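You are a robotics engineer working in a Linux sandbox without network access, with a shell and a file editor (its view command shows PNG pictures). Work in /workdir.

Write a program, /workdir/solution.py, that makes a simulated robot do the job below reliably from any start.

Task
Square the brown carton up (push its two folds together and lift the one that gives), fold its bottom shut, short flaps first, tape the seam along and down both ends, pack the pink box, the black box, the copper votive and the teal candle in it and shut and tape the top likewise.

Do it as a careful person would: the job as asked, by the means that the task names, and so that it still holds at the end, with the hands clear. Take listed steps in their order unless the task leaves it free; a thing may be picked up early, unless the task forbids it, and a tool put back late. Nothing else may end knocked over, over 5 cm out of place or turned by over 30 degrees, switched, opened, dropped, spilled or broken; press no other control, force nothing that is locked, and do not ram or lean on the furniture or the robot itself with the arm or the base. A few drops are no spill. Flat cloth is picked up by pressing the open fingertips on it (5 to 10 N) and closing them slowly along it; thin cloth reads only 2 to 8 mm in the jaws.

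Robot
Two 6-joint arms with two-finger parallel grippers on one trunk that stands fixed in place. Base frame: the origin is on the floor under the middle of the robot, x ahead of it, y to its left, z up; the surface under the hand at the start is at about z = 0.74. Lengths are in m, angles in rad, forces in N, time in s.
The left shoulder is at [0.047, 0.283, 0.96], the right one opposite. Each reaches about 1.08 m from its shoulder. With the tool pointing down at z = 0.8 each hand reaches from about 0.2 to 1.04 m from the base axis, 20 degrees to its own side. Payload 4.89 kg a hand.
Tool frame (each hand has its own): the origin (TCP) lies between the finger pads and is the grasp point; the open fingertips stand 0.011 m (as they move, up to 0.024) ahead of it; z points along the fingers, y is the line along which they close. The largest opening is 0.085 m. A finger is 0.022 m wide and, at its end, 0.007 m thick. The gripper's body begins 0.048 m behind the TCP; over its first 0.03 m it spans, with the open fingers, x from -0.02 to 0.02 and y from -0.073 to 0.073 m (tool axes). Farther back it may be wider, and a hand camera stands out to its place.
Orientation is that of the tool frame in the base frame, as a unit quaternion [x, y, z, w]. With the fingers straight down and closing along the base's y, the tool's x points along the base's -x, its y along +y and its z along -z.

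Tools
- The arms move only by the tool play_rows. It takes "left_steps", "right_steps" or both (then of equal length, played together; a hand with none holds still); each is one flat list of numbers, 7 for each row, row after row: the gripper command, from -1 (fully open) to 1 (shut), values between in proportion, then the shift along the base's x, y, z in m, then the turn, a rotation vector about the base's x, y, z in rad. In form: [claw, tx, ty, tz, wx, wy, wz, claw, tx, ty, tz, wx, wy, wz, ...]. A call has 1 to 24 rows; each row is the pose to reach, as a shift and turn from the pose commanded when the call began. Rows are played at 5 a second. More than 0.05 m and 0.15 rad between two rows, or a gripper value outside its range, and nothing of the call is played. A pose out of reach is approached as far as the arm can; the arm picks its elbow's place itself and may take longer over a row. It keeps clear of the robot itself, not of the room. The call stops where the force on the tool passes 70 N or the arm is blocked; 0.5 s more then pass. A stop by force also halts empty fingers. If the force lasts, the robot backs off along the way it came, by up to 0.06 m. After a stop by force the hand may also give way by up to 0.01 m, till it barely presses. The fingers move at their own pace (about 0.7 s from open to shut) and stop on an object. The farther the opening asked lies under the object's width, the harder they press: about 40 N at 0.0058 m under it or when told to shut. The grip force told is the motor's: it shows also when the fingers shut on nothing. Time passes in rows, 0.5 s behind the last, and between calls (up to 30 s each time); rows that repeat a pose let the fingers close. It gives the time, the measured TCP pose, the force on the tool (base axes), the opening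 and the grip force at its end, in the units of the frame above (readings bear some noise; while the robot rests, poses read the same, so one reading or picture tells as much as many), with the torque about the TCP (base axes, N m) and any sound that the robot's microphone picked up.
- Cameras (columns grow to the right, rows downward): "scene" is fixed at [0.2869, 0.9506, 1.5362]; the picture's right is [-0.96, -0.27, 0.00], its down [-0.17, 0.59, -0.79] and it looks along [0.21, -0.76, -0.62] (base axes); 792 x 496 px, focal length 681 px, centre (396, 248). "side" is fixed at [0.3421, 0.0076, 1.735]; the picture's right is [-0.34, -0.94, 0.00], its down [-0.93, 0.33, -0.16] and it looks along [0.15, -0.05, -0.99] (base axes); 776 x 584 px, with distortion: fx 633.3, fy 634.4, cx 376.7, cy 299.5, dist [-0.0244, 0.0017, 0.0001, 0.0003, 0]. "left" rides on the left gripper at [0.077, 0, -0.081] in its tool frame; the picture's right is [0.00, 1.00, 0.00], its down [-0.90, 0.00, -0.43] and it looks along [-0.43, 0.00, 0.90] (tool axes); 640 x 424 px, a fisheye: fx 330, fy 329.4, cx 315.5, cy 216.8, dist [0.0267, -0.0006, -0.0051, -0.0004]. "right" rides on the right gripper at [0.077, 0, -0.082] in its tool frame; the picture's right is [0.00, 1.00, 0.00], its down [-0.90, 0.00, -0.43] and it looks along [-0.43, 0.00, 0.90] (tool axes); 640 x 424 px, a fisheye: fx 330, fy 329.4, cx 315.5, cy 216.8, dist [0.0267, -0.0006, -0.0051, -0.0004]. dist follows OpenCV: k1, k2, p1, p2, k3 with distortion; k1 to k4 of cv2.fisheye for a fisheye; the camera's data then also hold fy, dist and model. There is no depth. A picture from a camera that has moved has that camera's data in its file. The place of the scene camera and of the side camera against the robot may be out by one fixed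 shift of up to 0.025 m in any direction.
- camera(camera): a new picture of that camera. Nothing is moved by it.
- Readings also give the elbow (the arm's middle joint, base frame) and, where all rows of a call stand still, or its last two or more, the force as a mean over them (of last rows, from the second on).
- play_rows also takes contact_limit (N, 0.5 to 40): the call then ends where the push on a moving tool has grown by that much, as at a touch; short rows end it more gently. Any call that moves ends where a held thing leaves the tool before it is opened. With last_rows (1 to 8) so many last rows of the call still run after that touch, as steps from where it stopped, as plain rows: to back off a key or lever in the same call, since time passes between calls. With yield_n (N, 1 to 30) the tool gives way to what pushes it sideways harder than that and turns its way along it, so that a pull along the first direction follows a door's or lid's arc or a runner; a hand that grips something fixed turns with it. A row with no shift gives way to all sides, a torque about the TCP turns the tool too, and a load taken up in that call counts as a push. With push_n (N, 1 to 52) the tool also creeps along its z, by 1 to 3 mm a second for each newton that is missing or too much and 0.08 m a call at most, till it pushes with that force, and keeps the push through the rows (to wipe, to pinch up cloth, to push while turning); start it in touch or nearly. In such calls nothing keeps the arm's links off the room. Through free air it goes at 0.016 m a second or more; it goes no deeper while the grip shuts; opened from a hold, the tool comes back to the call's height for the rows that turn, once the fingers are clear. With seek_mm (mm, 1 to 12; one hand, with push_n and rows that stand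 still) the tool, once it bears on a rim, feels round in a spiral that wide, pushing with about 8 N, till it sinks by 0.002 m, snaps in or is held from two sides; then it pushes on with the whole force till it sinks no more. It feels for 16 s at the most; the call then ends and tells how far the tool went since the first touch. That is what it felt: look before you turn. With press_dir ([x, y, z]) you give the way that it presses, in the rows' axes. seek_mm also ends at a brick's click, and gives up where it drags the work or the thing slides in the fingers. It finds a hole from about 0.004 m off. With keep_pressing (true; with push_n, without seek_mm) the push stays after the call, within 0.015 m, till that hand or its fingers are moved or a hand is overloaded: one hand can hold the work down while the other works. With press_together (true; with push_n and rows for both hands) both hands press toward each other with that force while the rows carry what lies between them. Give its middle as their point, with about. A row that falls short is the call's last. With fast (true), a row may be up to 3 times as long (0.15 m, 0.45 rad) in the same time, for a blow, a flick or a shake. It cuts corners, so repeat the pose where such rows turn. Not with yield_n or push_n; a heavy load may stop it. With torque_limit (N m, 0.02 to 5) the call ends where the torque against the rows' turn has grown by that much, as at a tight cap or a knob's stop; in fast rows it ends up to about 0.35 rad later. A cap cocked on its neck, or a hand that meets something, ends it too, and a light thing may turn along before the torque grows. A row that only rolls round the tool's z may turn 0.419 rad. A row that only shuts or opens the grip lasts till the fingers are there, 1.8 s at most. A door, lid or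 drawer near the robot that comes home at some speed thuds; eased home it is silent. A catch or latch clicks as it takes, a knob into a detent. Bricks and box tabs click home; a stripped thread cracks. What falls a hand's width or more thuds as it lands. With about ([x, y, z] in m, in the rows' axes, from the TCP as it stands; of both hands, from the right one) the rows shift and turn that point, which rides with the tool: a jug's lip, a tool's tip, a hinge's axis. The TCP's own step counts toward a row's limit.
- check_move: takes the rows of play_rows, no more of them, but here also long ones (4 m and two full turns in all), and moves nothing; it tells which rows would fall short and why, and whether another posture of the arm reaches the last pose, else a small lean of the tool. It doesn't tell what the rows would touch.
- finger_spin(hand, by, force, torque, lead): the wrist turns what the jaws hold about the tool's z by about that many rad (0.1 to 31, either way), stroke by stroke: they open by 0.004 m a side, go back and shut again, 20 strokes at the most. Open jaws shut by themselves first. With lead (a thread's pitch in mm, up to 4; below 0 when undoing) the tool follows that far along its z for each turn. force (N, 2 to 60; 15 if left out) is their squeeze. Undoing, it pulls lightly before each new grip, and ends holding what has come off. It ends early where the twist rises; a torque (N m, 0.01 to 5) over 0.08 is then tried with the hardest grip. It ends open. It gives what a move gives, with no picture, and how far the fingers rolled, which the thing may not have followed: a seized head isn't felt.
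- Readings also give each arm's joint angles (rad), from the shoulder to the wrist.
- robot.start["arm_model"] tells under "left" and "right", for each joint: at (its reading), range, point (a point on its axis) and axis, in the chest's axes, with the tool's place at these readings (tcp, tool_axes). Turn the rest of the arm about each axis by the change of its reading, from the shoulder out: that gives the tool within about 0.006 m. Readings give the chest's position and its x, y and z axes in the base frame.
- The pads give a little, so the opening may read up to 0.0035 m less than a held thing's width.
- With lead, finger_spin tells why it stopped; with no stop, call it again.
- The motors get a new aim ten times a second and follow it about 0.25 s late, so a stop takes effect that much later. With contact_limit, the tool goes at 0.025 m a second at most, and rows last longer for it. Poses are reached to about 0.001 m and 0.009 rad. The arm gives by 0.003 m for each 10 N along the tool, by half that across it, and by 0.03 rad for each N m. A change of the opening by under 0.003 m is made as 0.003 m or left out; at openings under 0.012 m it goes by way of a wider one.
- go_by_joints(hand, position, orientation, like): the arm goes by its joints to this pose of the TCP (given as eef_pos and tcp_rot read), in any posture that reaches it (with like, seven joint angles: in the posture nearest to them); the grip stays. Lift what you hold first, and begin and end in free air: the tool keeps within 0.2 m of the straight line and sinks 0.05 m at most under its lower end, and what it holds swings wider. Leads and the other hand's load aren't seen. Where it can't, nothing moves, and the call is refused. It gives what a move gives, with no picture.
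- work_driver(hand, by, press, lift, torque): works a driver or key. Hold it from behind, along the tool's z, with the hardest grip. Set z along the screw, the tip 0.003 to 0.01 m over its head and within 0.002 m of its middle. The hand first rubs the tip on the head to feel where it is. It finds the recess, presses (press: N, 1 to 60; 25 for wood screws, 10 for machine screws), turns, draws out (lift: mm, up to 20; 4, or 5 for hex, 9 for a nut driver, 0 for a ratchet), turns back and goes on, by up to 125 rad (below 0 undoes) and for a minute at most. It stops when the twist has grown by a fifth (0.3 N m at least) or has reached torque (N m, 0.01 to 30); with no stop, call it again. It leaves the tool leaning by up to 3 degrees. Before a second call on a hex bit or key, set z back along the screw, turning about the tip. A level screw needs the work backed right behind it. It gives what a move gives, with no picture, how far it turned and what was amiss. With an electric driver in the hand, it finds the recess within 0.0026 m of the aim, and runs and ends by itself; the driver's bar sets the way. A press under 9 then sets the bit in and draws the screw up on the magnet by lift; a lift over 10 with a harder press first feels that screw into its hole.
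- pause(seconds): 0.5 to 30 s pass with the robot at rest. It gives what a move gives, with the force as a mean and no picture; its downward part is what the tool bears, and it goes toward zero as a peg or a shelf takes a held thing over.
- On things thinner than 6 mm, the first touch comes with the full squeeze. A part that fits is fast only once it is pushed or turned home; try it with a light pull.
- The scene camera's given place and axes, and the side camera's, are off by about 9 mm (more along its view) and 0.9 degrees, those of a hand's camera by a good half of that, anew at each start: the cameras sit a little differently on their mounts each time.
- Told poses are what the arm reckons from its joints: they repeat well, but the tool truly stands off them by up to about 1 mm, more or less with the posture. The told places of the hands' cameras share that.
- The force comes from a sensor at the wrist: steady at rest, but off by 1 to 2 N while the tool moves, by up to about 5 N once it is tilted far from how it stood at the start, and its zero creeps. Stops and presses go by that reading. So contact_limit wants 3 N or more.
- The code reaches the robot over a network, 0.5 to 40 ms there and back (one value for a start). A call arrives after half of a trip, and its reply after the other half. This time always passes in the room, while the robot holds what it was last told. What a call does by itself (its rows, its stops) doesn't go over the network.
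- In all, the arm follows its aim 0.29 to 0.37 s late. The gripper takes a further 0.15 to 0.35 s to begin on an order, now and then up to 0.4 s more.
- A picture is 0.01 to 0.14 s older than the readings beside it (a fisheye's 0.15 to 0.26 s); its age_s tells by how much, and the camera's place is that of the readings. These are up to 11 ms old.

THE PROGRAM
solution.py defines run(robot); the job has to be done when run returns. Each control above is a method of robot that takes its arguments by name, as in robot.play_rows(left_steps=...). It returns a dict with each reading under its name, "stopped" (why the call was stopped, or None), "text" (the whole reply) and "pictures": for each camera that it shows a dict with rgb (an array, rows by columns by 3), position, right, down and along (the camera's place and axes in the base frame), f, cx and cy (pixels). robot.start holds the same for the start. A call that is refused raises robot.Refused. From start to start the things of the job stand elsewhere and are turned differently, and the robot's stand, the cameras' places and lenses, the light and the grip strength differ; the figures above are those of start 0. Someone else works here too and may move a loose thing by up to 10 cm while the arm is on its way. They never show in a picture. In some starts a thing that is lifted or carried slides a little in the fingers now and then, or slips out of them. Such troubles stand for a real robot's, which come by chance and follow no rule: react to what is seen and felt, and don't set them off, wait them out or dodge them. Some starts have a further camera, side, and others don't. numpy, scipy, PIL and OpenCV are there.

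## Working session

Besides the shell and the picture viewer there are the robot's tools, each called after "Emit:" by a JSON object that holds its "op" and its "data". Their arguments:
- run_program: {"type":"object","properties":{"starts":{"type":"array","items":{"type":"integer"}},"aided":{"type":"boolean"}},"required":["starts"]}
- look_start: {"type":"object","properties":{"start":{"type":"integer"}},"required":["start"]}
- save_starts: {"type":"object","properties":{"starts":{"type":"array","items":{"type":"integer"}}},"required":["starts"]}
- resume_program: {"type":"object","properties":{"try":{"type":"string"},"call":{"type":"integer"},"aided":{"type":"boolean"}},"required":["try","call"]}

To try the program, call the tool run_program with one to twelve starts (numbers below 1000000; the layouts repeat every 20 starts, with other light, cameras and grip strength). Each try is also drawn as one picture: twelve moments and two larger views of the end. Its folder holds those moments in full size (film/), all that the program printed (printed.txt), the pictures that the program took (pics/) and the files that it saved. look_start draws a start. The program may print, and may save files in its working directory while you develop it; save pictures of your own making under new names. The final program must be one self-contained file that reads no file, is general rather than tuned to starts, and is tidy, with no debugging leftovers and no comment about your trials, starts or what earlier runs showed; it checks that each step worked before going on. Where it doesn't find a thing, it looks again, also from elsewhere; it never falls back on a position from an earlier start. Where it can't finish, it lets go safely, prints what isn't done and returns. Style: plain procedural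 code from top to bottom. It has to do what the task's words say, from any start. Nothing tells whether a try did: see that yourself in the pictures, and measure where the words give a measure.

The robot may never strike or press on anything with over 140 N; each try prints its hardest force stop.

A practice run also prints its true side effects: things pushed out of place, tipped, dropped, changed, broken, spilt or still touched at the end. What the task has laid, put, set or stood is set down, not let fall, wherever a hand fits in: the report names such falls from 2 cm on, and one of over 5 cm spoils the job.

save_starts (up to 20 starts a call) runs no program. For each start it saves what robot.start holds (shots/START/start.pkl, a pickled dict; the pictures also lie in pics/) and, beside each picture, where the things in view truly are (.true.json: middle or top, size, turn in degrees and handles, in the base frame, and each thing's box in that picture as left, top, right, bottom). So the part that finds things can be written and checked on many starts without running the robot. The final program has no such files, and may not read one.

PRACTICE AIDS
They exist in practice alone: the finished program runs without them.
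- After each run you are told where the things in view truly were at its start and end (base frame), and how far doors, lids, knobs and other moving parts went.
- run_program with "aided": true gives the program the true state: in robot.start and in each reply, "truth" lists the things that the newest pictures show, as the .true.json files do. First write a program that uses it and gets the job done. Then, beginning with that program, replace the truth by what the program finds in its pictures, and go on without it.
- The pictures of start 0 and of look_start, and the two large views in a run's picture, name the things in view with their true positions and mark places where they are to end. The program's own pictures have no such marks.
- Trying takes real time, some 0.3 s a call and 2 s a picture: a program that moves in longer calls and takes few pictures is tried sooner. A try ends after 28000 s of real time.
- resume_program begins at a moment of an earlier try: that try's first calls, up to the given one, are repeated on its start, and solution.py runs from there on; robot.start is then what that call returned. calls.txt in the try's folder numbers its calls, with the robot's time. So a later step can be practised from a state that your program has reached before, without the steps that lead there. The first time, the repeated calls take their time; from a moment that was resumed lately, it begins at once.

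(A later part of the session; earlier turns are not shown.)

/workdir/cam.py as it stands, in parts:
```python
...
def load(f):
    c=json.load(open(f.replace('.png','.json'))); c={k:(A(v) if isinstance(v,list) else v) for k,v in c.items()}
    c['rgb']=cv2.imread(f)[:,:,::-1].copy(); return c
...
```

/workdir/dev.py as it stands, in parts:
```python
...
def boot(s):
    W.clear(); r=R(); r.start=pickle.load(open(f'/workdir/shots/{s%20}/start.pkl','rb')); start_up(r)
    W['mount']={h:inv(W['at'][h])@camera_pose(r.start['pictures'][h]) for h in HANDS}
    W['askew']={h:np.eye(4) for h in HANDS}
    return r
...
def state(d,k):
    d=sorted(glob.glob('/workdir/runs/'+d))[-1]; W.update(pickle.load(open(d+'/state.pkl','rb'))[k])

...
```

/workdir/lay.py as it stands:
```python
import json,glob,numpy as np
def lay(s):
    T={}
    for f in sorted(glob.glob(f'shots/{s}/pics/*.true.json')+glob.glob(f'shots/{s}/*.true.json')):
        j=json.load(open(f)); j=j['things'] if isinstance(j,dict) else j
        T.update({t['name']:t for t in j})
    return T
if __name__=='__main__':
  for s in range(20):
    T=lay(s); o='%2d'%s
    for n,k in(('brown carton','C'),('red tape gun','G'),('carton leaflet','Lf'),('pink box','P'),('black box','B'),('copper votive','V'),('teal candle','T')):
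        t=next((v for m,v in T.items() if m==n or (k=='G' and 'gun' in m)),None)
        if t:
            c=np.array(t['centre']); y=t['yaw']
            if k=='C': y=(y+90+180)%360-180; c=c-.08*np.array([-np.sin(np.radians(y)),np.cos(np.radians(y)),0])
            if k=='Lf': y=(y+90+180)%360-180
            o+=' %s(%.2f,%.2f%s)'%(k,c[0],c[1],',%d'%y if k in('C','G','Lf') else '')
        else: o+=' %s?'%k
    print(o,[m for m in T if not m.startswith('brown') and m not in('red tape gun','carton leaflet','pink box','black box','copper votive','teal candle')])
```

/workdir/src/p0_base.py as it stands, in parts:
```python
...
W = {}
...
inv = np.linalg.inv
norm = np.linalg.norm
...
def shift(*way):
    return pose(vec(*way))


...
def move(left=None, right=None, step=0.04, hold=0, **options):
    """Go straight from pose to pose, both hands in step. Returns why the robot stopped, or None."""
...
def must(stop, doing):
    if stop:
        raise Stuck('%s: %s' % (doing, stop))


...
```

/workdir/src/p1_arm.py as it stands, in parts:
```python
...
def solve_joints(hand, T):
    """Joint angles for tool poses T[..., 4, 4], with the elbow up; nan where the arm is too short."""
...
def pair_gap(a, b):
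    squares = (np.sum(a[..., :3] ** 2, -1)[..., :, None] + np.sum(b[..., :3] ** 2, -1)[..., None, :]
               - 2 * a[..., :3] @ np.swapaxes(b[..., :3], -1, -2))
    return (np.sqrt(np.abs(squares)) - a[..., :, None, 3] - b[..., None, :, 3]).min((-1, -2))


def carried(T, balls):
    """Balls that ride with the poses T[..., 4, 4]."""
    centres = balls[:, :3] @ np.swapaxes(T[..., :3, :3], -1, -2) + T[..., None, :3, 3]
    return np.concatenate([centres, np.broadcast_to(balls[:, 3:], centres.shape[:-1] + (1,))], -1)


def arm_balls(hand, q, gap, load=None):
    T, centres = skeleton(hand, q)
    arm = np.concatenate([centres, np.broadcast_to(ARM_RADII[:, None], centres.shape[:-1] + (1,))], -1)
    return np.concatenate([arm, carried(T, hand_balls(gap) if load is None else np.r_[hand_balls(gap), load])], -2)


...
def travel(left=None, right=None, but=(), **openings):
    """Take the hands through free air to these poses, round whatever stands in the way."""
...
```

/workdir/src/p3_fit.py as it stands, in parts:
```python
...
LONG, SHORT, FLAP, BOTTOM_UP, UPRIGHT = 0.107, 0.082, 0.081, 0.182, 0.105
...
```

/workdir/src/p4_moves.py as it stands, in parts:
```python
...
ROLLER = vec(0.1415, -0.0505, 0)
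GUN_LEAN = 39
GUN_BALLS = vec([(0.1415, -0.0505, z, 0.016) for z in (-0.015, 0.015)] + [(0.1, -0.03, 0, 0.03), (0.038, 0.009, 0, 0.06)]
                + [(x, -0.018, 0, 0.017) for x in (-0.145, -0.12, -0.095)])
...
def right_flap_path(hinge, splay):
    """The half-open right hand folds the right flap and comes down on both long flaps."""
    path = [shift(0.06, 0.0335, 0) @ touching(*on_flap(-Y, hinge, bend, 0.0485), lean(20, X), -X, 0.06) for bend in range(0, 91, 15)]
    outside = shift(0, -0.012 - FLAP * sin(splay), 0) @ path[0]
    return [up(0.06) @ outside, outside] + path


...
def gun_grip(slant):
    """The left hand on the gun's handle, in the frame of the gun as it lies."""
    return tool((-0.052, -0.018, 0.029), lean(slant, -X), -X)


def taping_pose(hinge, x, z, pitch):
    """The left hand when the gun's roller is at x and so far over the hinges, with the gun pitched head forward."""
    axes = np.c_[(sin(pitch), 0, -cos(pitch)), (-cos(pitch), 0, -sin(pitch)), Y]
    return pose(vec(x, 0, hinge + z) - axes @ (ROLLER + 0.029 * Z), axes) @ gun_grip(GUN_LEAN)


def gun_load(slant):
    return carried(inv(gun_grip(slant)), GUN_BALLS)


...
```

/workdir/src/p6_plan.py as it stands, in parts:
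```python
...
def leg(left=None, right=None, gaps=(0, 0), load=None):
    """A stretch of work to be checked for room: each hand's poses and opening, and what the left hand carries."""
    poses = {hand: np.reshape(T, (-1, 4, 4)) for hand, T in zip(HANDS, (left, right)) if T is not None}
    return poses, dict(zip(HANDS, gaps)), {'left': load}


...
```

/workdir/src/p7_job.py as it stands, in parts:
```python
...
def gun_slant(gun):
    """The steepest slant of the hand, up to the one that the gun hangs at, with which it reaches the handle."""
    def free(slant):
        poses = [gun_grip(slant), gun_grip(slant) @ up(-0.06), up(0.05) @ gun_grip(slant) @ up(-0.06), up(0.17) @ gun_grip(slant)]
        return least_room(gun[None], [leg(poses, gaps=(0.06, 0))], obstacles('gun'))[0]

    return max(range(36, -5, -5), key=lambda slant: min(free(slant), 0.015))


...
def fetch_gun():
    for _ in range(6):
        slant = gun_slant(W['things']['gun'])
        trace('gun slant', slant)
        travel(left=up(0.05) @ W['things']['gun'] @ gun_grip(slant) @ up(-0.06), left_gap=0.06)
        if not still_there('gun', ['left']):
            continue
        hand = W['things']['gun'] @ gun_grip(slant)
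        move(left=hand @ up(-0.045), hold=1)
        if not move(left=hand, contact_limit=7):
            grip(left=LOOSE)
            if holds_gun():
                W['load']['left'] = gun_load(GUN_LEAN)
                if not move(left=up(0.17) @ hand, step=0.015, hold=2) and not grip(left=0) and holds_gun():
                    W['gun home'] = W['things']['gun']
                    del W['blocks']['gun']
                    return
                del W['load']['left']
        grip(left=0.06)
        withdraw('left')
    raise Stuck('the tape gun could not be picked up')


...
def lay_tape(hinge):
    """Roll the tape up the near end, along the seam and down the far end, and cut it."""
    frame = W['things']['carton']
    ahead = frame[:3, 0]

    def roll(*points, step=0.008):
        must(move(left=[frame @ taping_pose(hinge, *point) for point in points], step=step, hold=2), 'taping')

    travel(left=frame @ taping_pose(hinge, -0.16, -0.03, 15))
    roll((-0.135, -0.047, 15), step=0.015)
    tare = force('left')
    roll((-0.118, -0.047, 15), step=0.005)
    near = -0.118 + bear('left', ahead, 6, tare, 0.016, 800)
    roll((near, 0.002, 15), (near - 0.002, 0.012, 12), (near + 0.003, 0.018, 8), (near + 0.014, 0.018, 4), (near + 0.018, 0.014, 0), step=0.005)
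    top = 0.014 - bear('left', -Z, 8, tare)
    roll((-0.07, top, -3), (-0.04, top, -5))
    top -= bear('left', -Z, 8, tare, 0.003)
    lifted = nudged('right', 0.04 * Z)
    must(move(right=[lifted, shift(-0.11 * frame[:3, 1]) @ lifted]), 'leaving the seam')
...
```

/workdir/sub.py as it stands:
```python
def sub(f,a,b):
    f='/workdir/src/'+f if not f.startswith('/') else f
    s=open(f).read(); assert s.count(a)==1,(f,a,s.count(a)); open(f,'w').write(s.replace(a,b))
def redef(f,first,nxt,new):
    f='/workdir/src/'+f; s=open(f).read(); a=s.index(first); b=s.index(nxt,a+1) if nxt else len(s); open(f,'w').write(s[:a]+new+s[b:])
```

```bash
cd /workdir && cat src/p6_plan.py src/p1_arm.py; cat t4.py; cat mk
```

```text
# ---------------------------------------------------------------- choosing where to work

def leg(left=None, right=None, gaps=(0, 0), load=None):
    """A stretch of work to be checked for room: each hand's poses and opening, and what the left hand carries."""
    poses = {hand: np.reshape(T, (-1, 4, 4)) for hand, T in zip(HANDS, (left, right)) if T is not None}
    return poses, dict(zip(HANDS, gaps)), {'left': load}


def least_room(frames, legs, blocks, least=None):
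    """For each frame, the least room that the arms have on these legs; frames with none are not followed up."""
    least = np.full(len(frames), 0.04) if least is None else least.copy()
    for poses, gaps, loads in legs:
        alive = np.flatnonzero(least > 0)
        for part in np.array_split(alive, len(alive) // 400 + 1) if len(alive) else ():
            q = {hand: solve_joints(hand, frames[part, None] @ T) for hand, T in poses.items()}
            free = room(q, blocks, gaps, loads).min(1)
            for angles in q.values():
                free[(np.abs(np.diff(angles, axis=1)) > 2.6).any((1, 2))] = -1
            least[part] = np.minimum(least[part], free)
    return least


def low_balls(legs, bulk):
    """Those balls, of the hands on these legs and of the carton's bulk, that come low enough to meet a good."""
    balls = np.concatenate([bulk] + [carried(T, hand_balls(gaps[hand])).reshape(-1, 4) for poses, gaps, _ in legs for hand, T in poses.items()])
    return balls[balls[:, 2] - balls[:, 3] < 0.085]


def goods_near(balls, margin):
    """For each good, whether it stands within this margin of balls[..., n, 4]."""
    return np.stack([ball_gap(balls, [W['blocks'][name]]) < margin for name in GOODS], -1)


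def table_room(frames, x, y):
    """How far a rectangle of these half sizes stays inside the table's front and right edges."""
    corners = carried(inv(W['things']['table']) @ frames, np.c_[rectangle(-x, x, -y, y, 0), np.zeros(4)])
    return corners[..., :2].min((-1, -2))


def closing_legs(hinge, splay):
    short, straddle = short_flaps_path(hinge, splay), straddle_path(hinge)
    left, right = left_flap_path(hinge, splay), right_flap_path(hinge, splay)
    return [leg(*zip(short[1], short[-1])), leg(short[-1][0], [straddle[0], straddle[-1]], (0, WIDE)),
            leg([left[1], left[-1]], straddle[-1], (0, WIDE)), leg(left[-1], [right[1], right[-1]], (0, 0.06))]


def taping_legs(hinge):
    first = [taping_pose(hinge, *at) for at in ((-0.14, -0.047, 15), (-0.045, 0.012, -3))]
    second = [taping_pose(hinge, *at) for at in ((-0.04, 0.012, -5), (0.09, 0.012, -52), (0.125, -0.052, -52), (0.14, -0.04, -35))]
    return [leg(second, side_hold(hinge), (0.022, 0), gun_load(GUN_LEAN)),
            leg(first, right_flap_path(hinge, 0)[-1], (0.022, 0.06), gun_load(GUN_LEAN))]


def tumble_legs(spread):
    base = up(TABLE)
    return [leg(*zip(*[[inv(base) @ T for T in pair] for pair in tumble_path(k, base, base, spread, 0.012)[0][::5]]), gaps=(0.06, 0.06))
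            for k in (1, 0)]


def packing_legs():
    splays = [leg(*zip(*splay_path(out)[1::5])) for out in (X, Y)]
    return splays + [leg(right=[up(h) @ packed_pose(name) @ good_grip(name) for h in (0, 0.2)], gaps=(0, 0.055)) for name in GOODS]


def choose_station():
    """Where to fold, tape and pack the carton, the way to squeeze it there, and the low balls of that work."""
    places = grid(0.54, 0.08, 0.2, 0.2, 0.02)
    frames = vec([pose(place) @ turn(Z, yaw) for place in places for yaw in range(-8, 49, 8)])
    fixed = obstacles('carton', *GOODS)
    bulk = np.r_[box_balls(0.125, 0.1, 0.01, 0.26), box_balls(0.145, 0.12, 0.15, 0.19), box_balls(0.145, 0.09, 0.02, 0.2)]
    least = np.minimum(table_room(frames, 0.115, 0.09), ball_gap(carried(frames, bulk), fixed)).clip(max=0.02)
    least = least_room(frames, taping_legs(UPRIGHT) + taping_legs(BOTTOM_UP), obstacles('carton', 'gun', *GOODS), least)
    legs = closing_legs(UPRIGHT, 25) + closing_legs(BOTTOM_UP, 0) + packing_legs()
    least = least_room(frames, legs, fixed, least)
    options = []
    for spread in (45, 32):
        free = least_room(frames, tumble_legs(spread), fixed, least)
        around = uniform_filter(free.clip(0).reshape(21, 21, -1), 3, mode='constant').ravel()
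        balls = low_balls(tumble_legs(spread) + taping_legs(BOTTOM_UP), bulk)
        for i in np.flatnonzero(free > 0):
            placed = carried(frames[i], balls)
            options.append((free[i] + around[i] - 0.006 * goods_near(placed, 0.012).sum(), frames[i], spread, placed))
    if not options:
        raise Stuck('no place to work at')
    return max(options, key=lambda option: option[0])[1:]


def upend_room(lying, station, slant, blocks):
    """The least room while the sleeve is taken from where it lies to the station, and the low balls of that."""
    frames = upend_frames(lying, station)
    pairs = [[frames[0] @ T for T in pinch_pair(slant, 0.07)]] + [[frame @ T for T in pinch_pair(slant)] for frame in frames[:2] + frames[3::2] + frames[-1:]]
    legs = [leg(*zip(*pairs, [station @ T for T in pinch_pair(slant, 0.06)]), gaps=(0.03, 0.03))]
    bulk = carried(vec(frames), box_balls(0.11, 0.085, 0.002, 0.26))
    free = min(least_room(np.eye(4)[None], legs, blocks)[0], ball_gap(bulk[1:], blocks).min())
    lowered = [({hand: up(-TABLE) @ T for hand, T in poses.items()}, gaps, loads) for poses, gaps, loads in legs]
    return free, low_balls(lowered, bulk[1:].reshape(-1, 4) - (0, 0, TABLE, 0)) + (0, 0, TABLE, 0)


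SLANTS = (45, 55, 65)
SQUARED = shift(0, -0.073, 0)


def choose_opening_place(flat, station, taken):
    """Where to square the flat carton up, as near as may be to where it lies, and the goods that are then in the way."""
    frames = vec([pose(place) @ turn(Z, heading(flat) + spin) for place in grid(*flat[:2, 3], 0.16, 0.14, 0.02) for spin in range(-32, 33, 8)])
    way, spin = norm(frames[:, :2, 3] - flat[:2, 3], axis=1), np.tile(np.abs(range(-32, 33, 8)), len(frames) // 9)
    slid = way + spin > 1e-6
    fixed = obstacles('carton', *GOODS)
    sheet = np.c_[np.concatenate([np.linspace(a, b, 14) for face in [rectangle(-0.131, 0.131, -0.185, 0.185, 0.006)]
                                  for a, b in zip(face, np.roll(face, -1, 0))]), np.zeros(56)]
    arcs = [squaring_pair(2, -0.006)] + [squaring_pair(angle, 0) for angle in (14, 45, 100)]
    legs = [leg(*zip(*arcs), gaps=(0.05, 0.05)), leg(right=[squaring_pair(angle, 0)[1] for angle in (70, 125, 155)], gaps=(0, 0.05))]
    least = np.where(slid, ball_gap(carried(frames, sheet), fixed) - 0.006, 1)
    least = least_room(frames, legs, fixed, np.minimum(least, table_room(frames, 0.07, 0.19)).clip(max=0.02))
    least[slid] = least_room(frames, [leg(*slide_pair(0.01))], fixed, least)[slid] - 0.006
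    alive = np.flatnonzero(least > 0.002)
    near = goods_near(carried(frames[alive], low_balls(legs, sheet[:0])), 0.004)
    near[slid[alive]] |= goods_near(carried(frames[alive][slid[alive]], low_balls(legs, sheet)), 0.008)
    for share in (0.25, 0.5, 0.75):
        passing = vec([blend(flat, T, share) for T in frames[alive]]).reshape(-1, 4, 4)
        near |= goods_near(carried(passing, sheet), 0.0) & slid[alive, None]
    costs = slid[alive] + 8 * way[alive] + 0.02 * spin[alive] + 1.5 * (near & ~taken).sum(1) + 60 * (0.012 - least[alive]).clip(0)
    options = []
    for k in np.argsort(costs):
        if options and costs[k] > min(option[0] for option in options):
            break
        frame = frames[alive[k]]
        free, balls = max((upend_room(frame @ SQUARED, station, slant, fixed) for slant in SLANTS), key=lambda found: found[0])
        if free > 0.004 and ball_gap(carried(blend(flat, frame, 0.5), sheet), fixed) > -0.002:
            more = goods_near(balls, 0.008) & ~near[k]
            options.append((costs[k] + 1.5 * (more & ~taken).sum() + 100 * max(0.015 - free, 0), frame, near[k] | more,
                            np.r_[balls, carried(frame, low_balls(legs, sheet)), carried(blend(flat, frame, 0.5), sheet)]))
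    if not options:
        raise Stuck('no place to square the carton up at')
    return min(options, key=lambda option: option[0])[1:]


def choose_grasp(name):
    """The good's frame, turned the way that it is best gripped, and the fingers' room there."""
    _, length, width, _ = GOODS[name]
    frames = vec([W['things'][name] @ turn(Z, spin) for spin in range(0, 360, 180 if length else 15)])
    legs = [leg(right=[up(height) @ good_grip(name) for height in (0, 0.03, 0.08, 0.2)], gaps=(0, width + 0.016))]
    free = least_room(frames, legs, obstacles(name))
    twist = np.abs(solve_joints('right', frames @ good_grip(name))[:, 5])
    best = np.argmax(np.minimum(free, 0.015) - 0.001 * np.nan_to_num(twist, nan=9))
    return frames[best], free[best]


def choose_parking(name, frame):
    """A spot for a good that is out of the way of all the work."""
    places = table_places(0.02)
    local = apply(inv(W['things']['table']), places)
    apart = (norm(places[:, None, :2] - W['work'][:, :2], axis=-1) - W['work'][:, 3]).min(1) - 0.06
    others = ball_gap(np.c_[places + 0.01 * Z, np.full(len(places), 0.055)][:, None], obstacles(name))
    least = np.min([apart, others, local[:, :2].min(1) - 0.035, 0.56 - local[:, 0]], 0).clip(max=0.03)
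    frames = vec([pose(place) @ turn(Z, heading(frame) + spin) for place in places for spin in (0, -45, 45, -90, 90)])
    legs = [leg(right=[up(height) @ good_grip(name) for height in (0, 0.2)], gaps=(0, GOODS[name][2] + 0.016))]
    carton = block(W['station'], (0.3, 0.25, 0.19))
    least = least_room(frames, legs, obstacles(name) + [carton], np.repeat(least, 5))
    if least.max() <= 0:
        raise Stuck('no place to put the %s aside' % name)
    return frames[np.argmax(np.where(least > 0, least - 0.04 * norm(frames[:, :3, 3] - frame[:3, 3], axis=1), -1))]


# ---------------------------------------------------------------- the arms and the room they need

UPPER_ARM, FOREARM, WRIST_OFFSET, WRIST_LINK, HAND_LENGTH = 0.425, 0.392, 0.134, 0.1, 0.242


def skeleton(hand, q):
    """The tool poses, and balls round the arm's links, for joint angles q[..., 6]."""
    side, base = SIDE[hand], W['base'][hand]
    pan, shoulder, elbow, wrist, swivel, roll = np.moveaxis(q, -1, 0)[..., None]
    out = np.cos(pan) * X - side * np.sin(pan) * Y
    inward = -np.sin(pan) * X - side * np.cos(pan) * Y
    upper, fore, back = (np.sin(a) * out + np.cos(a) * Z for a in (shoulder, shoulder + elbow, shoulder + elbow - wrist))
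    link = side * np.cross(back, inward)
    z = np.cos(swivel) * inward - np.sin(swivel) * back
    x = side * np.sin(roll) * np.cross(z, link) - np.cos(roll) * link
    p_elbow = base + UPPER_ARM * upper
    p_wrist = p_elbow + FOREARM * fore
    p_link = p_wrist + WRIST_OFFSET * inward
    p_hand = p_link + WRIST_LINK * link
    T = np.zeros(q.shape[:-1] + (4, 4))
    T[..., :3, :], T[..., 3, 3] = np.stack([x, np.cross(z, x), z, p_hand + HAND_LENGTH * z], -1), 1
    balls = [base + 0.138 * inward + k * UPPER_ARM * upper for k in np.linspace(0, 1, 7)]
    balls += [p_elbow + 0.07 * inward, p_elbow + 0.01 * inward]
    balls += [p_elbow + 0.007 * inward + k * FOREARM * fore for k in np.linspace(1 / 7, 1, 7)]
    balls += [p_wrist - 0.02 * inward, p_wrist + 0.06 * inward, p_link - 0.02 * link, p_link + 0.04 * link]
    balls += [p_hand + k * z for k in (-0.02, 0.03, 0.08)]
    return T, np.stack(balls, -2)


ARM_RADII = vec([0.068] + [0.056] * 5 + [0.068, 0.062, 0.06] + [0.044] * 7 + [0.046] * 4 + [0.046, 0.043, 0.043])


def solve_joints(hand, T):
    """Joint angles for tool poses T[..., 4, 4], with the elbow up; nan where the arm is too short."""
    side = SIDE[hand]
    x, z = T[..., :3, 0], T[..., :3, 2]
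    d = T[..., :3, 3] - HAND_LENGTH * z - W['base'][hand]
    with np.errstate(invalid='ignore'):
        radius = np.sqrt(d[..., 0] ** 2 + d[..., 1] ** 2 - WRIST_OFFSET ** 2)
        pan = -side * np.arctan2(d[..., 1], d[..., 0]) - np.arctan2(WRIST_OFFSET, radius)
        out = np.cos(pan)[..., None] * X - side * np.sin(pan)[..., None] * Y
        inward = -np.sin(pan)[..., None] * X - side * np.cos(pan)[..., None] * Y
        swivel = np.arccos(np.sum(z * inward, -1))
        pitch = np.arctan2(-np.sum(z * out, -1), -z[..., 2])
        link = np.cos(pitch)[..., None] * out - np.sin(pitch)[..., None] * Z
        a, b = radius - WRIST_LINK * np.cos(pitch), d[..., 2] + WRIST_LINK * np.sin(pitch)
        elbow = np.arccos((a * a + b * b - UPPER_ARM ** 2 - FOREARM ** 2) / (2 * UPPER_ARM * FOREARM))
    shoulder = np.arctan2(a, b) - np.arctan2(FOREARM * np.sin(elbow), UPPER_ARM + FOREARM * np.cos(elbow))
    roll = np.arctan2(side * np.sum(x * np.cross(z, link), -1), -np.sum(x * link, -1))
    return np.stack([pan, shoulder, elbow, shoulder + elbow - pitch, swivel, roll], -1)


def hand_balls(gap):
    """Balls (x, y, z, radius) round the gripper and its camera, in the tool frame."""
    end, half = tip_ahead(gap), gap / 2
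    finger = [(x, half + 0.0035, end - 0.004, 0.005) for x in (-0.007, 0.007)]
    finger += [(x, half + 0.007, end - 0.018, 0.009) for x in (-0.004, 0.004)]
    joint, knuckle = vec(0, half + 0.019, end - 0.059, 0.014), vec(0, 0.049 + min(gap / 7, 0.008), -0.07 - 0.28 * gap, 0.014)
    finger += [(0, half + 0.007, end - 0.036, 0.013), (0, half / 2 + 0.012, -0.055, 0.02), joint, (joint + knuckle) / 2, knuckle]
    body = [(0, 0, -0.085, 0.034), (0, 0, -0.12, 0.04), (-0.032, 0, -0.105, 0.027), (0.075, 0, -0.097, 0.027), (0.045, 0, -0.108, 0.024)]
    return vec(body + finger + [(x, -y, z, r) for x, y, z, r in finger])


def block(T, size):
    """An obstacle, as the six planes of a box that stands on the origin of frame T."""
    normals = np.r_[T[:3, :3].T, -T[:3, :3].T]
    reach = vec(size[0] / 2, size[1] / 2, size[2], size[0] / 2, size[1] / 2, 0)
    return np.c_[normals, -normals @ T[:3, 3] - reach]


def ball_gap(balls, obstacles):
    """How far balls[..., n, 4] stay from the nearest obstacle."""
    gap = np.full(balls.shape[:-2], np.inf)
    for planes in obstacles:
        outside = (balls[..., :3] @ planes[:, :3].T + planes[:, 3]).max(-1)
        gap = np.minimum(gap, (outside - balls[..., 3]).min(-1))
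    return gap


def pair_gap(a, b):
    squares = (np.sum(a[..., :3] ** 2, -1)[..., :, None] + np.sum(b[..., :3] ** 2, -1)[..., None, :]
               - 2 * a[..., :3] @ np.swapaxes(b[..., :3], -1, -2))
    return (np.sqrt(np.abs(squares)) - a[..., :, None, 3] - b[..., None, :, 3]).min((-1, -2))


def carried(T, balls):
    """Balls that ride with the poses T[..., 4, 4]."""
    centres = balls[:, :3] @ np.swapaxes(T[..., :3, :3], -1, -2) + T[..., None, :3, 3]
    return np.concatenate([centres, np.broadcast_to(balls[:, 3:], centres.shape[:-1] + (1,))], -1)


def arm_balls(hand, q, gap, load=None):
    T, centres = skeleton(hand, q)
    arm = np.concatenate([centres, np.broadcast_to(ARM_RADII[:, None], centres.shape[:-1] + (1,))], -1)
    return np.concatenate([arm, carried(T, hand_balls(gap) if load is None else np.r_[hand_balls(gap), load])], -2)


def arm_room(hand, q, balls, obstacles):
    """The least room that an arm has to obstacles, to itself and (as a length) to its joints' limits."""
    low, high = W['limits'][hand]
    slack = np.minimum(q - low, high - q).min(-1) * 0.3
    own = np.minimum(pair_gap(balls[..., :5, :], balls[..., 18:, :]), pair_gap(balls[..., 9:17, :], balls[..., 23:, :])) + 0.015
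    table = (balls[..., 2] - balls[..., 3]).min(-1) - TABLE + 0.025
    return np.nan_to_num(np.min([slack, own, table, ball_gap(balls, obstacles)], 0), nan=-1)


def room(q, obstacles, gaps, loads=None, only=None):
    """The least room that the arms (or only one of them) have at joint angles q[hand][..., 6]."""
    balls = {hand: arm_balls(hand, q[hand], gaps[hand], (loads or {}).get(hand)) for hand in q}
    least = [arm_room(hand, q[hand], balls[hand], obstacles) for hand in q if only in (None, hand)]
    if len(q) == 2:
        least.append(np.nan_to_num(pair_gap(balls['left'][..., 6:, :], balls['right'][..., 6:, :]), nan=-1))
    return np.min(np.broadcast_arrays(*least), 0)


def obstacles(*but):
    return [planes for name, planes in W['blocks'].items() if name not in but]


def joint_route(start, goal, blocks, gaps, moving):
    """Corner points (12 angles each) of a short way between two postures that keeps clear of everything."""
    only = None if moving.all() else HANDS[int(moving[6])]

    def judge(corners):
        share = np.linspace(0, 1, 15)[:, None]
        q = (corners[:, :-1, None] * (1 - share) + corners[:, 1:, None] * share).reshape(len(corners), -1, 12)
        free = room({'left': q[..., :6], 'right': q[..., 6:]}, blocks, gaps, W['load'], only)
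        near = np.minimum(free[:, :1] + 0.05 * np.abs(q - start).max(-1), free[:, -1:] + 0.05 * np.abs(q - goal).max(-1))
        lack = np.maximum(np.minimum(0.04, near - 0.003) - free, 0).max(1)
        return np.abs(np.diff(corners, axis=1)).max(-1).sum(-1) + 150 * lack, lack

    best = np.linspace(start, goal, 4)
    cost, lack = (value[0] for value in judge(best[None]))
    dice = np.random.default_rng(0)
    spread = moving * np.tile([0.3, 0.25, 0.25, 0.35, 0.35, 0.4], 2)
    for attempt in range(16):
        if lack < (0.002 if attempt < 4 else 0.012):
            break
        corners = np.repeat(best[None], 60, 0)
        if attempt % 4 == 0:
            share = np.repeat(np.sort(dice.choice([0, 0.3, 0.7, 1], (60, 2, 2)), 1), 6, 2)
            corners[:, 1:3] = start + share * (goal - start)
            corners[:, 1:3, [1, 7]] -= moving[[1, 7]] * dice.uniform(0, 0.4, (60, 1, 2))
        corners[:, 1:3] += dice.normal(size=(60, 2, 12)) * spread * dice.uniform(0, 1, (60, 1, 1)) ** 2
        costs, lacks = judge(corners)
        if costs.min() < cost:
            best, cost, lack = corners[costs.argmin()], costs.min(), lacks[costs.argmin()]
    if lack > 0.028:
        raise Stuck('no free way for the arms')
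    return best


def travel(left=None, right=None, but=(), **openings):
    """Take the hands through free air to these poses, round whatever stands in the way."""
    goals = {hand: T for hand, T in zip(HANDS, (left, right)) if T is not None}
    gaps = {hand: max(opening(hand), openings.get(hand + '_gap', 0)) for hand in HANDS}
    W['grip'].update({key[:-4]: value for key, value in openings.items()})
    for _ in range(3):
        start = np.concatenate([solve_joints(hand, W['aim'][hand]) for hand in HANDS])
        goal = np.concatenate([solve_joints(hand, goals.get(hand, W['aim'][hand])) for hand in HANDS])
        if np.isnan(goal + start).any():
            raise Stuck('a pose is out of reach')
        corners = joint_route(start, goal, obstacles(*but), gaps, np.repeat([hand in goals for hand in HANDS], 6))
        fine = np.concatenate([np.linspace(a, b, 80) for a, b in zip(corners, corners[1:])])
        poses = {hand: skeleton(hand, fine[:, 6 * i:6 * i + 6])[0] for i, hand in enumerate(HANDS) if hand in goals}
        effort = [np.abs(np.diff(fine, axis=0)).max(1) / 0.16]
        for T in poses.values():
            effort.append(norm(np.diff(T[:, :3, 3], axis=0), axis=1) / 0.042)
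            effort.append(norm(np.diff(T[:, :3, :3], axis=0), axis=(1, 2)) / np.sqrt(2) / 0.125)
        spent = np.r_[0, np.cumsum(np.max(effort, 0))]
        picks = np.searchsorted(spent, np.linspace(0, spent[-1], int(spent[-1]) + 2)[1:-1])
        stop = move(**{hand: [*T[picks], goals[hand]] for hand, T in poses.items()}, step=0.049, hold=2)
        if not stop:
            note(W['reply'], goals)
            return
    must(stop, 'on the way')


def start_up(robot):
    W.update(robot=robot, at={}, aim={}, grip={}, load={}, heard=[], base={}, limits={}, mount={}, askew={}, things={})
    note(robot.start, HANDS)
    for hand in HANDS:
        model = robot.start['arm_model'][hand]
        W['grip'][hand] = opening(hand)
        W['base'][hand] = vec(robot.start['chest position']) + model['point'][0]
        W['mount'][hand] = inv(W['at'][hand]) @ camera_pose(robot.start['pictures'][hand])
        W['askew'][hand] = np.eye(4)
        W['limits'][hand] = np.delete(model['range'], 2, 0).T
        W['limits'][hand][:, 4] = np.radians([15, 165])
        W['limits'][hand][0, 2] = np.radians(15)
    W['blocks'] = {'bench': block(up(0.7), (0.35, 1.3, 0.1)), 'mast': block(shift(-0.06, 0, 0.7), (0.06, 0.06, 1.2))}


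exec(open('/workdir/dev.py').read())
for s in map(int,sys.argv[1:]):
    truth_world(s); t=time.time()
    try:
        st,sp,work=choose_station()
        fixed=obstacles('carton',*GOODS)
        r=[least_room(st[None],l,b)[0] for l,b in((taping_legs(UPRIGHT)+taping_legs(BOTTOM_UP),obstacles('carton','gun',*GOODS)),(closing_legs(UPRIGHT,25)+closing_legs(BOTTOM_UP,0),fixed),(packing_legs(),fixed),(tumble_legs(sp),fixed))]
        print(s,xy(st),sp,np.round(r,3),goods_near(work,.012)*1,gun_slant(W['things']['gun']),xy(W['things']['gun']))
    except Stuck as e: print(s,e)
#!/usr/bin/env python3
"""mk LAST [RUNDIR FIRST] | mk final"""
import sys,pickle,glob,subprocess,base64,zlib,re
a=sys.argv[1:]
s=''.join(open(f).read() for f in sorted(glob.glob('/workdir/src/p[0-9]*.py')))
if a[0]=='final':
    s=re.sub(r'\n *trace\(.*','',s).rstrip()+'\n'
else:
    state,first=None,0
    if len(a)>1:
        d=glob.glob('/workdir/runs/%s*'%a[1])[0]; first=int(a[2]); Wd=pickle.load(open(d+'/state.pkl','rb'))[first]
        c=[l.split() for l in open(d+'/calls.txt')]; c=[x for x in c if float(x[1])<=Wd['reply']['time']+.051 and x[3]!='camera'][-1]
        print('resume',d.split('/')[-1],'call',c); state=base64.b64encode(zlib.compress(pickle.dumps(Wd)))
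    s+='\nSTATE, FIRST, LAST, SPY = %r, %d, %d, [%s]\n'%(state,first,int(a[0])+1,__import__('os').environ.get('SPY',''))+open('/workdir/src/x_dev.py').read()+(open('/workdir/'+__import__('os').environ['EXP']).read() if 'EXP' in __import__('os').environ else '')
open('/workdir/solution.py','w').write(s); compile(s,'solution.py','exec'); subprocess.run('date')
```

```bash
cd /workdir && cat > /tmp/e.py <<'EOF'
from sub import *
sub('p4_moves.py', "GUN_LEAN = 39\n", "GUN_LEAN, GUN_SAG = 25, 41\n")
sub('p4_moves.py', '''def gun_load(slant):
    return carried(inv(gun_grip(slant)), GUN_BALLS)
''', '''def truing_pose(hinge, x, gap):
    """The left hand when the side of the gun's head is at this distance from the carton's left wall."""
    return shift(0, SHORT + 0.031 + gap, 0) @ taping_pose(hinge, x, -0.03, 15)


def gun_load(*slants):
    return np.concatenate([carried(inv(gun_grip(slant)), GUN_BALLS) for slant in slants])
''')
sub('p6_plan.py', '''            leg(first, right_flap_path(hinge, 0)[-1], (0.022, 0.06), gun_load(GUN_LEAN))]''',
'''            leg(first, right_flap_path(hinge, 0)[-1], (0.022, 0.06), gun_load(GUN_LEAN)),
            leg([truing_pose(hinge, *at) for at in ((-0.07, 0.07), (-0.07, 0), (-0.15, 0))], None, (0.022, 0), gun_load(GUN_LEAN))]''')
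sub('p7_job.py', "range(36, -5, -5)", "range(GUN_LEAN, -5, -5)")
sub('p7_job.py', '''                W['load']['left'] = gun_load(GUN_LEAN)''', '''                W['load']['left'] = gun_load(GUN_LEAN, GUN_SAG)''')
sub('p7_job.py', '''    travel(left=frame @ taping_pose(hinge, -0.16, -0.03, 15))
    roll((-0.135, -0.047, 15), step=0.015)
''', '''    travel(left=frame @ truing_pose(hinge, -0.07, 0.07))
    must(move(left=frame @ truing_pose(hinge, -0.07, 0), step=0.01, hold=2), 'truing the tape gun')
    must(move(left=[frame @ truing_pose(hinge, x, 0.01) for x in (-0.07, -0.15)] + [frame @ taping_pose(hinge, -0.15, -0.04, 15)], step=0.03), 'going to the near end')
    roll((-0.135, -0.047, 15), step=0.015)
''')
EOF
python3 /tmp/e.py && ./mk 0 && ./par t4.py; SPY=4,5 ./mk 6 026_start17 4
```

```text
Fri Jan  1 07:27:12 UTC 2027
0 (0.520 0.060 8) 45 [0.026 0.023 0.04  0.021] [0 0 0 0] 25 (0.549 0.374 10)
1 (0.560 0.100 16) 32 [0.019 0.023 0.04  0.035] [0 0 0 0] 25 (0.606 0.478 10)
2 (0.500 0.060 8) 32 [0.015 0.023 0.04  0.02 ] [0 1 0 0] 20 (0.472 0.455 3)
3 (0.560 0.020 16) 32 [0.003 0.023 0.04  0.024] [0 0 1 1] 25 (0.992 0.334 -42)
4 (0.420 -0.020 0) 32 [0.013 0.023 0.04  0.029] [0 0 0 0] 15 (0.436 0.416 11)
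5 (0.500 0.040 8) 45 [0.023 0.023 0.04  0.034] [1 1 0 0] 25 (0.499 0.475 10)
6 (0.420 -0.020 0) 32 [0.016 0.023 0.04  0.021] [1 0 1 0] 15 (0.457 0.503 -3)
7 (0.500 0.040 0) 45 [0.017 0.023 0.04  0.04 ] [0 0 0 1] 25 (0.524 0.441 17)
8 (0.440 -0.020 0) 32 [0.023 0.023 0.04  0.04 ] [1 0 0 0] 15 (0.450 0.424 10)
9 (0.580 0.100 16) 32 [0.013 0.023 0.04  0.033] [0 0 0 0] 25 (0.870 0.254 -45)
10 (0.420 -0.020 0) 45 [0.02  0.023 0.04  0.025] [1 0 1 1] 15 (0.438 0.553 14)
11 (0.420 -0.020 0) 45 [0.021 0.023 0.04  0.025] [1 1 0 1] 20 (0.461 0.550 11)
12 (0.520 0.060 0) 32 [0.022 0.022 0.04  0.04 ] [1 0 0 1] 25 (0.611 0.555 8)
13 (0.460 0.020 -8) 45 [0.013 0.023 0.04  0.032] [0 0 0 0] 25 (0.517 0.424 -1)
14 (0.540 0.040 8) 32 [0.022 0.022 0.04  0.023] [0 0 0 1] 25 (0.829 0.265 -35)
15 (0.420 -0.020 0) 32 [0.02  0.023 0.04  0.029] [1 0 1 0] 25 (0.520 0.463 16)
16 (0.460 0.020 40) 45 [0.003 0.015 0.04  0.003] [1 0 0 0] 10 (0.410 0.379 9)
17 (0.520 0.060 8) 32 [0.026 0.023 0.04  0.035] [0 0 0 0] 25 (0.547 0.403 6)
18 (0.460 0.000 0) 45 [0.022 0.023 0.04  0.04 ] [1 0 0 0] 25 (0.553 0.402 -13)
19 (0.460 0.020 40) 45 [0.004 0.015 0.04  0.004] [0 1 1 0] 10 (0.430 0.429 1)
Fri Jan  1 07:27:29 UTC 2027
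resume 026_start17 call ['75', '132.8', 's', 'play_rows']
```

Emit:
{"op": "resume_program", "data": {"try": "026_start17", "call": 75, "aided": true}}

```text
start 17: the program ran to its end; ended at 153 s after 20 calls; force stops 0; side effects: carton back bottom is still touched; carton front bottom is still touched; tape gun is still touched; picture: runs/032_start17/film.png
truly, at the start (base frame, m): brown carton middle [0.572, 0.183, 0.742], turned -89.0 degrees; pink box middle [0.569, -0.149, 0.763], turned -9.0 degrees; brown carton inside top [0.527, 0.182, 0.823], turned -89.0 degrees; black box middle [0.55, -0.246, 0.757], turned -49.0 degrees; copper votive middle [0.395, -0.101, 0.771], turned 59.0 degrees; teal candle middle [0.367, -0.264, 0.773], turned 177.0 degrees; red tape gun middle [0.547, 0.402, 0.769], turned 5.0 degrees; video lamp switch middle [0.75, -0.502, 1.033], slid to 0.008 (shut 0.0, open 0.008); brown carton left top flap middle [0.659, 0.21, 0.748], turned to 0.0 degrees (shut 90.0, open 0.0); brown carton left wall middle [0.571, 0.209, 0.748], turned to 2.0 degrees (shut 90.0, open 0.0); brown carton right top flap middle [0.663, 0.0, 0.745], turned to -0.0 degrees (shut 90.0, open 0.0); brown carton right wall middle [0.576, -0.002, 0.745], turned to 2.0 degrees (shut 90.0, open 0.0); carton leaflet middle [0.851, -0.006, 0.873], turned -92.0 degrees; brown carton front top flap middle [0.663, 0.185, 0.742], turned to 0.0 degrees (shut 90.0, open 0.0); brown carton back top flap middle [0.667, 0.026, 0.751], turned to 0.0 degrees (shut 90.0, open 0.0); brown carton back wall middle [0.575, 0.024, 0.751], turned to 178.0 degrees (shut 90.0, open 0.0)
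truly, at the end (base frame, m): brown carton middle [0.495, 0.157, 0.871], turned -159.0 degrees; pink box middle [0.569, -0.149, 0.763], turned -9.0 degrees; brown carton inside top [0.524, 0.081, 0.916], turned -159.0 degrees; black box middle [0.55, -0.246, 0.757], turned -49.0 degrees; copper votive middle [0.395, -0.101, 0.771], turned 59.0 degrees; teal candle middle [0.367, -0.264, 0.773], turned 177.0 degrees; brown carton left bottom flap middle [0.582, 0.105, 0.918], turned to 89.7 degrees (shut 90.0, open 0.0); brown carton front bottom flap middle [0.509, 0.119, 0.922], turned to 90.0 degrees (shut 90.0, open 0.0); brown carton back bottom flap middle [0.533, 0.04, 0.922], turned to 90.0 degrees (shut 90.0, open 0.0); red tape gun middle [0.339, 0.245, 0.972], turned 3.0 degrees; brown carton left wall middle [0.621, 0.118, 0.871], turned to 87.6 degrees (shut 90.0, open 0.0); brown carton back wall middle [0.548, 0.002, 0.871], turned to 92.4 degrees (shut 90.0, open 0.0); brown carton right bottom flap middle [0.46, 0.054, 0.918], turned to 89.7 degrees (shut 90.0, open 0.0); brown carton left top flap middle [0.621, 0.118, 0.784], turned to 0.0 degrees (shut 90.0, open 0.0); brown carton right wall middle [0.422, 0.041, 0.871], turned to 87.6 degrees (shut 90.0, open 0.0); brown carton front top flap middle [0.495, 0.155, 0.78], turned to 3.2 degrees (shut 90.0, open 0.0)
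truly, parts that move: video lamp switch slides from 0 (shut) to 8 (open) mm: 8 at the start, 8 to 8 on the way, 8 at the end; brown carton left top flap turns from 90 (shut) to 0 (open) degrees: 0 at the start, 0 to 0 on the way, 0 at the end; brown carton left wall turns from 90 (shut) to 0 (open) degrees: 2 at the start, 2 to 87.6 on the way, 87.6 at the end; brown carton right top flap turns from 90 (shut) to 0 (open) degrees: -0 at the start, -0 to -0 on the way, -0 at the end; brown carton right wall turns from 90 (shut) to 0 (open) degrees: 2 at the start, 2 to 87.6 on the way, 87.6 at the end; brown carton front top flap turns from 90 (shut) to 0 (open) degrees: 0 at the start, 0 to 3.3 on the way, 3.2 at the end; brown carton back top flap turns from 90 (shut) to 0 (open) degrees: 0 at the start, 0 to 0 on the way, 0 at the end; brown carton back wall turns from 90 (shut) to 0 (open) degrees: 178 at the start, 92.4 to 178 on the way, 92.4 at the end
FAILED 5 tape Stuck('on the way: out of reach') t=153
```

```bash
cd /workdir && ./lg 032_start17 4 6 | cut -c1-330
```

```text
 132.8 ===== 4 gun
 132.8 gun slant 25
 137.0 l[472,377,873] F0,0,1 o60 r[581,102,945] F0,0,11 o61g3 >> [0.495,0.157,0.871] -159.0 90 bbf=90 fbf=90 ftf=3 lbf=89 lw=87 rbf=89
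137.0 pic 1 left
 137.0 gun [0.547 0.404 5.701] 0.745 0.878
 138.5 l[478,379,810] F0,0,1 o60 
 141.0 l[497,381,768] F0,0,1 o60 
 142.8 l[497,381,768] F0,0,1 o22g8 
 146.3 l[497,381,938] F0,0,-4 o22g10  G [ 1. -1. -15.] -17.9 0.8 
 148.0  G [ 1. -0. -15.] -17.4 0.8 
 148.0 ===== 5 tape
 151.3 l[328,242,1028] F-1,1,-5 o22g26 left hand out of reach,approached as far as the arm can: row 13 (row 13: the arm would meet the robot's body; short by 0.01 m and 0.07 rad) G [ 1. 0. -15.] -17.2 1.1 
 152.1 left hand out of reach,approached as far as the arm can: row 1 (row 1: the arm would meet the robot's body; short by 0.014 m and 0.105 rad) G [ 1. -0. -15.] -17.8 0.5 
 153.0 l[328,240,1029] F0,1,-4 o22g26 left hand out of reach,approached as far as the arm can: row 1 (row 1: the arm would meet the robot's body; short by 0.014 m and 0.105 rad) G [ 1. -0. -15.] -17.6 0.6 
 153.0 Traceback (most recent call last):
 File "solution.py",line 1716,in run
 step()
 File "solution.py",line 1643,in <lambda>
 ('fold',lambda: fold_flaps(BOTTOM_UP)),('gun',fetch_gun),('tape',lambda: lay_tape(BOTTOM_UP)),('return',lambda: (return_gun(),see_carton('bottom shut'))),
 File "solution.py",line 1565,in lay_tape
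 travel(left=frame @ truing_pose(hinge,-0.07,0.07))
 File "solution.py",line 362,in travel
 must(stop,'on the way')
 File "solution.py",line 179,in must
 raise Stuck('%s: %s' % (doing,stop))
<run_path>.Stuck: on the way: out of reach
 G [ 1. -0. -15.] -17.6 0.6 
```

```bash
cd /workdir && cat dev.py | head -60; cat > /tmp/a.py <<'EOF'
exec(open('/workdir/dev.py').read())
import pickle
boot(17)
S=pickle.load(open('/workdir/runs/032_start17/state.pkl','rb'))
W.update(S[5])
P=pickle.load(open('/workdir/runs/032_start17/views.pkl','rb'))
r=P[-1]['reply']
q=np.delete(r['left_joint angles'],2); print(q, W['limits']['left'], W['base'])
frame=W['things']['carton']
for q in (q, solve_joints('left',frame@truing_pose(BOTTOM_UP,-0.07,0.07))):
    b=arm_balls('left',q,0.022)
    print(q); print(b[:24].round(3))
    D=np.linalg.norm(b[:,None,:3]-b[None,:,:3],axis=-1)-b[:,None,3]-b[None,:,3]
    print(pair_gap(b[:5],b[18:]),pair_gap(b[9:17],b[23:]), D[:5,14:24].round(3))
EOF
python3 /tmp/a.py
```

```text
import pickle,glob,time,json,os,sys
exec(''.join(open(f).read() for f in sorted(glob.glob('/workdir/src/p[0-9]*.py'))))
from lay import lay
class R: pass
def boot(s):
    W.clear(); r=R(); r.start=pickle.load(open(f'/workdir/shots/{s%20}/start.pkl','rb')); start_up(r)
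    W['mount']={h:inv(W['at'][h])@camera_pose(r.start['pictures'][h]) for h in HANDS}
    W['askew']={h:np.eye(4) for h in HANDS}
    return r
def survey_views(s):
    if s>9: V=run_views('023_start%d'%s,range(8)); W['things']={}; W['askew']={h:np.eye(4) for h in HANDS}; W['blocks']={k:W['blocks'][k] for k in ('bench','mast')}; return V,lay(s)
    boot(s); d=sorted(glob.glob(f'/workdir/runs/02[23]_start{s}'))[-1]; out=pickle.load(open(d+'/views.pkl','rb'))
    fs=[f for f in sorted(glob.glob(d+'/pics/*.png')) if '/000_' not in f]; V=[]; T=lay(s%20)
    for p,f in zip(out,fs):
        p['rgb']=cv2.imread(f)[:,:,::-1].copy(); W['at']=p['at']; V.append(make_view(p['hand'],p))
        W['mount'][p['hand']]=inv(p['at'][p['hand']])@camera_pose(p)
        t=p['truth']; T.update({x['name']:x for x in (t['things'] if isinstance(t,dict) else t)})
    return V,T
def show(ims,f='/workdir/v/a.png',cols=4,w=480):
    ims=[cv2.resize(np.ascontiguousarray(i),(w,int(w*ims[0].shape[0]/ims[0].shape[1])),interpolation=cv2.INTER_AREA if w<=i.shape[1] else cv2.INTER_CUBIC) for i in ims]
    ims=[i if i.ndim==3 else cv2.cvtColor(i,cv2.COLOR_GRAY2RGB) for i in ims]
    ims+=[ims[0]*0]*(-len(ims)%cols)
    cv2.imwrite(f,np.vstack([np.hstack(ims[i:i+cols]) for i in range(0,len(ims),cols)])[:,:,::-1])
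def u8(c,k=140): return np.clip(np.nan_to_num(c*k,nan=0),0,255).astype(np.uint8)
np.set_printoptions(suppress=True,precision=4,linewidth=200)
def draw(v,faces,im=None,col=(0,255,0)):
    im=u8(v['colours']) if im is None else im
    for f in faces:
        b=np.linspace(f,np.roll(f,-1,0),8,axis=1).reshape(-1,3); cv2.polylines(im,[np.round(project(v,b)*16).astype(np.int32)],True,col,1,cv2.LINE_AA,4)
    return im
def crop(im,uv,r): return cv2.getRectSubPix(im,(2*r,2*r),tuple(map(float,np.clip(uv,0,[639,423]))))
ar=np.arange
def truth_world(s):
    boot(s)
    for n,T in pickle.load(open('/workdir/v/world%d.pkl'%s,'rb')).items(): place_thing(n,T)
    W['gun home']=W['things']['gun']
def xy(T): return '(%.3f %.3f %.0f)'%(T[0,3],T[1,3],heading(T))

def trace(*a): print('   ',*[np.round(x,3) if isinstance(x,(float,np.ndarray,np.floating)) else x for x in a])
def run_views(d,idx=None):
    d=sorted(glob.glob('/workdir/runs/'+d))[-1]; boot(int(d.split('start')[-1])); out=pickle.load(open(d+'/views.pkl','rb'))
    fs=[f for f in sorted(glob.glob(d+'/pics/*.png')) if '/000_' not in f][-len(out):]; V=[]
    for i,(p,f) in enumerate(zip(out,fs)):
        if (idx is not None and i not in idx) or p['hand']=='scene': continue
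        p['rgb']=cv2.imread(f)[:,:,::-1].copy(); W['at']=p['at']; W['reply']=p['reply']; v=make_view(p['hand'],p); v['truth']=p['truth']; V.append(v)
        W['mount'][p['hand']]=inv(p['at'][p['hand']])@camera_pose(p); W['askew']=p['askew']; W['things']=p['things']; W['blocks']=p['blocks']
    return V
def state(d,k):
    d=sorted(glob.glob('/workdir/runs/'+d))[-1]; W.update(pickle.load(open(d+'/state.pkl','rb'))[k])

def why(frame,legs,blocks):
    for k,(poses,gaps,loads) in enumerate(legs):
        q={h:solve_joints(h,frame@T) for h,T in poses.items()}; b={h:arm_balls(h,q[h],gaps[h],loads.get(h)) for h in q}; d={}
        for h in q:
            lo,hi=W['limits'][h]; sl=np.minimum(q[h]-lo,hi-q[h]).min(0)*.3
            d[h[0]+'j%d'%np.nan_to_num(sl,nan=-1).argmin()]=np.nan_to_num(sl,nan=-1).min()
            d[h[0]+'own']=np.minimum(pair_gap(b[h][...,:5,:],b[h][...,18:,:]),pair_gap(b[h][...,9:17,:],b[h][...,23:,:])).min()+.015
            d[h[0]+'table']=(b[h][...,2]-b[h][...,3]).min()-TABLE+.025
            for n in blocks: d[h[0]+':'+n[:7]]=ball_gap(b[h],[W['blocks'][n]]).min()
        if len(q)==2: d['pair']=pair_gap(b['left'][...,6:,:],b['right'][...,6:,:]).min()
[-0.682 -0.892  2.477  1.216  0.766  0.408] [[-2.9671 -1.6581  0.2618 -1.1519  0.2618 -3.0543]
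 [ 2.9671  1.9548  2.8623  4.7648  2.8798  3.0543]] {'left': array([0.0599, 0.4199, 0.9599]), 'right': array([ 0.0599, -0.4201,  0.9599])}
[-0.682 -0.892  2.477  1.216  0.766  0.408]
[[ 0.147  0.313  0.96   0.068]
 [ 0.104  0.278  1.004  0.056]
 [ 0.061  0.243  1.049  0.056]
 [ 0.018  0.209  1.093  0.056]
 [-0.024  0.174  1.138  0.056]
 [-0.067  0.139  1.182  0.056]
 [-0.11   0.104  1.227  0.068]
 [-0.153  0.157  1.227  0.062]
 [-0.191  0.204  1.227  0.06 ]
 [-0.149  0.241  1.226  0.044]
 [-0.106  0.277  1.225  0.044]
 [-0.062  0.312  1.224  0.044]
 [-0.019  0.347  1.224  0.044]
 [ 0.025  0.382  1.223  0.044]
 [ 0.068  0.418  1.222  0.044]
 [ 0.112  0.453  1.221  0.044]
 [ 0.095  0.474  1.221  0.046]
 [ 0.145  0.412  1.221  0.046]
 [ 0.177  0.343  1.228  0.046]
 [ 0.221  0.378  1.207  0.046]
 [ 0.259  0.428  1.198  0.046]
 [ 0.272  0.392  1.166  0.043]
 [ 0.285  0.356  1.133  0.043]
 [ 0.305  0.301  1.084  0.034]]
0.06658079935576965 0.16768576634806617 [[0.181 0.187 0.197 0.165 0.158 0.152 0.173 0.142 0.115 0.099]
 [0.161 0.179 0.19  0.156 0.142 0.152 0.188 0.16  0.136 0.127]
 [0.146 0.176 0.188 0.153 0.134 0.16  0.207 0.184 0.165 0.163]
 [0.151 0.191 0.202 0.17  0.146 0.185 0.24  0.222 0.208 0.211]
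 [0.174 0.222 0.232 0.202 0.176 0.224 0.283 0.27  0.26  0.267]]
[-0.8227 -1.1253  2.4766  0.719   0.5306  0.5791]
[[ 0.161  0.326  0.96   0.068]
 [ 0.118  0.279  0.99   0.056]
 [ 0.074  0.232  1.021  0.056]
 [ 0.031  0.185  1.051  0.056]
 [-0.013  0.139  1.082  0.056]
 [-0.056  0.092  1.113  0.056]
 [-0.1    0.045  1.143  0.068]
 [-0.15   0.091  1.143  0.062]
 [-0.194  0.132  1.143  0.06 ]
 [-0.159  0.174  1.155  0.044]
 [-0.121  0.214  1.167  0.044]
 [-0.084  0.254  1.18   0.044]
 [-0.047  0.294  1.192  0.044]
 [-0.01   0.334  1.204  0.044]
 [ 0.027  0.374  1.216  0.044]
 [ 0.064  0.414  1.228  0.044]
 [ 0.045  0.433  1.228  0.046]
 [ 0.103  0.378  1.228  0.046]
 [ 0.147  0.316  1.24   0.046]
 [ 0.179  0.352  1.205  0.046]
 [ 0.204  0.403  1.177  0.046]
 [ 0.225  0.363  1.157  0.043]
 [ 0.247  0.323  1.137  0.043]
 [ 0.28   0.261  1.105  0.034]]
0.07666957515614253 0.17626887049426818 [[0.181 0.187 0.198 0.166 0.167 0.133 0.121 0.1   0.085 0.097]
 [0.161 0.179 0.191 0.156 0.152 0.133 0.138 0.116 0.101 0.109]
 [0.146 0.176 0.188 0.153 0.144 0.141 0.164 0.143 0.128 0.134]
 [0.151 0.191 0.202 0.17  0.155 0.169 0.203 0.185 0.171 0.176]
 [0.174 0.222 0.232 0.202 0.184 0.21  0.253 0.237 0.224 0.228]]
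```

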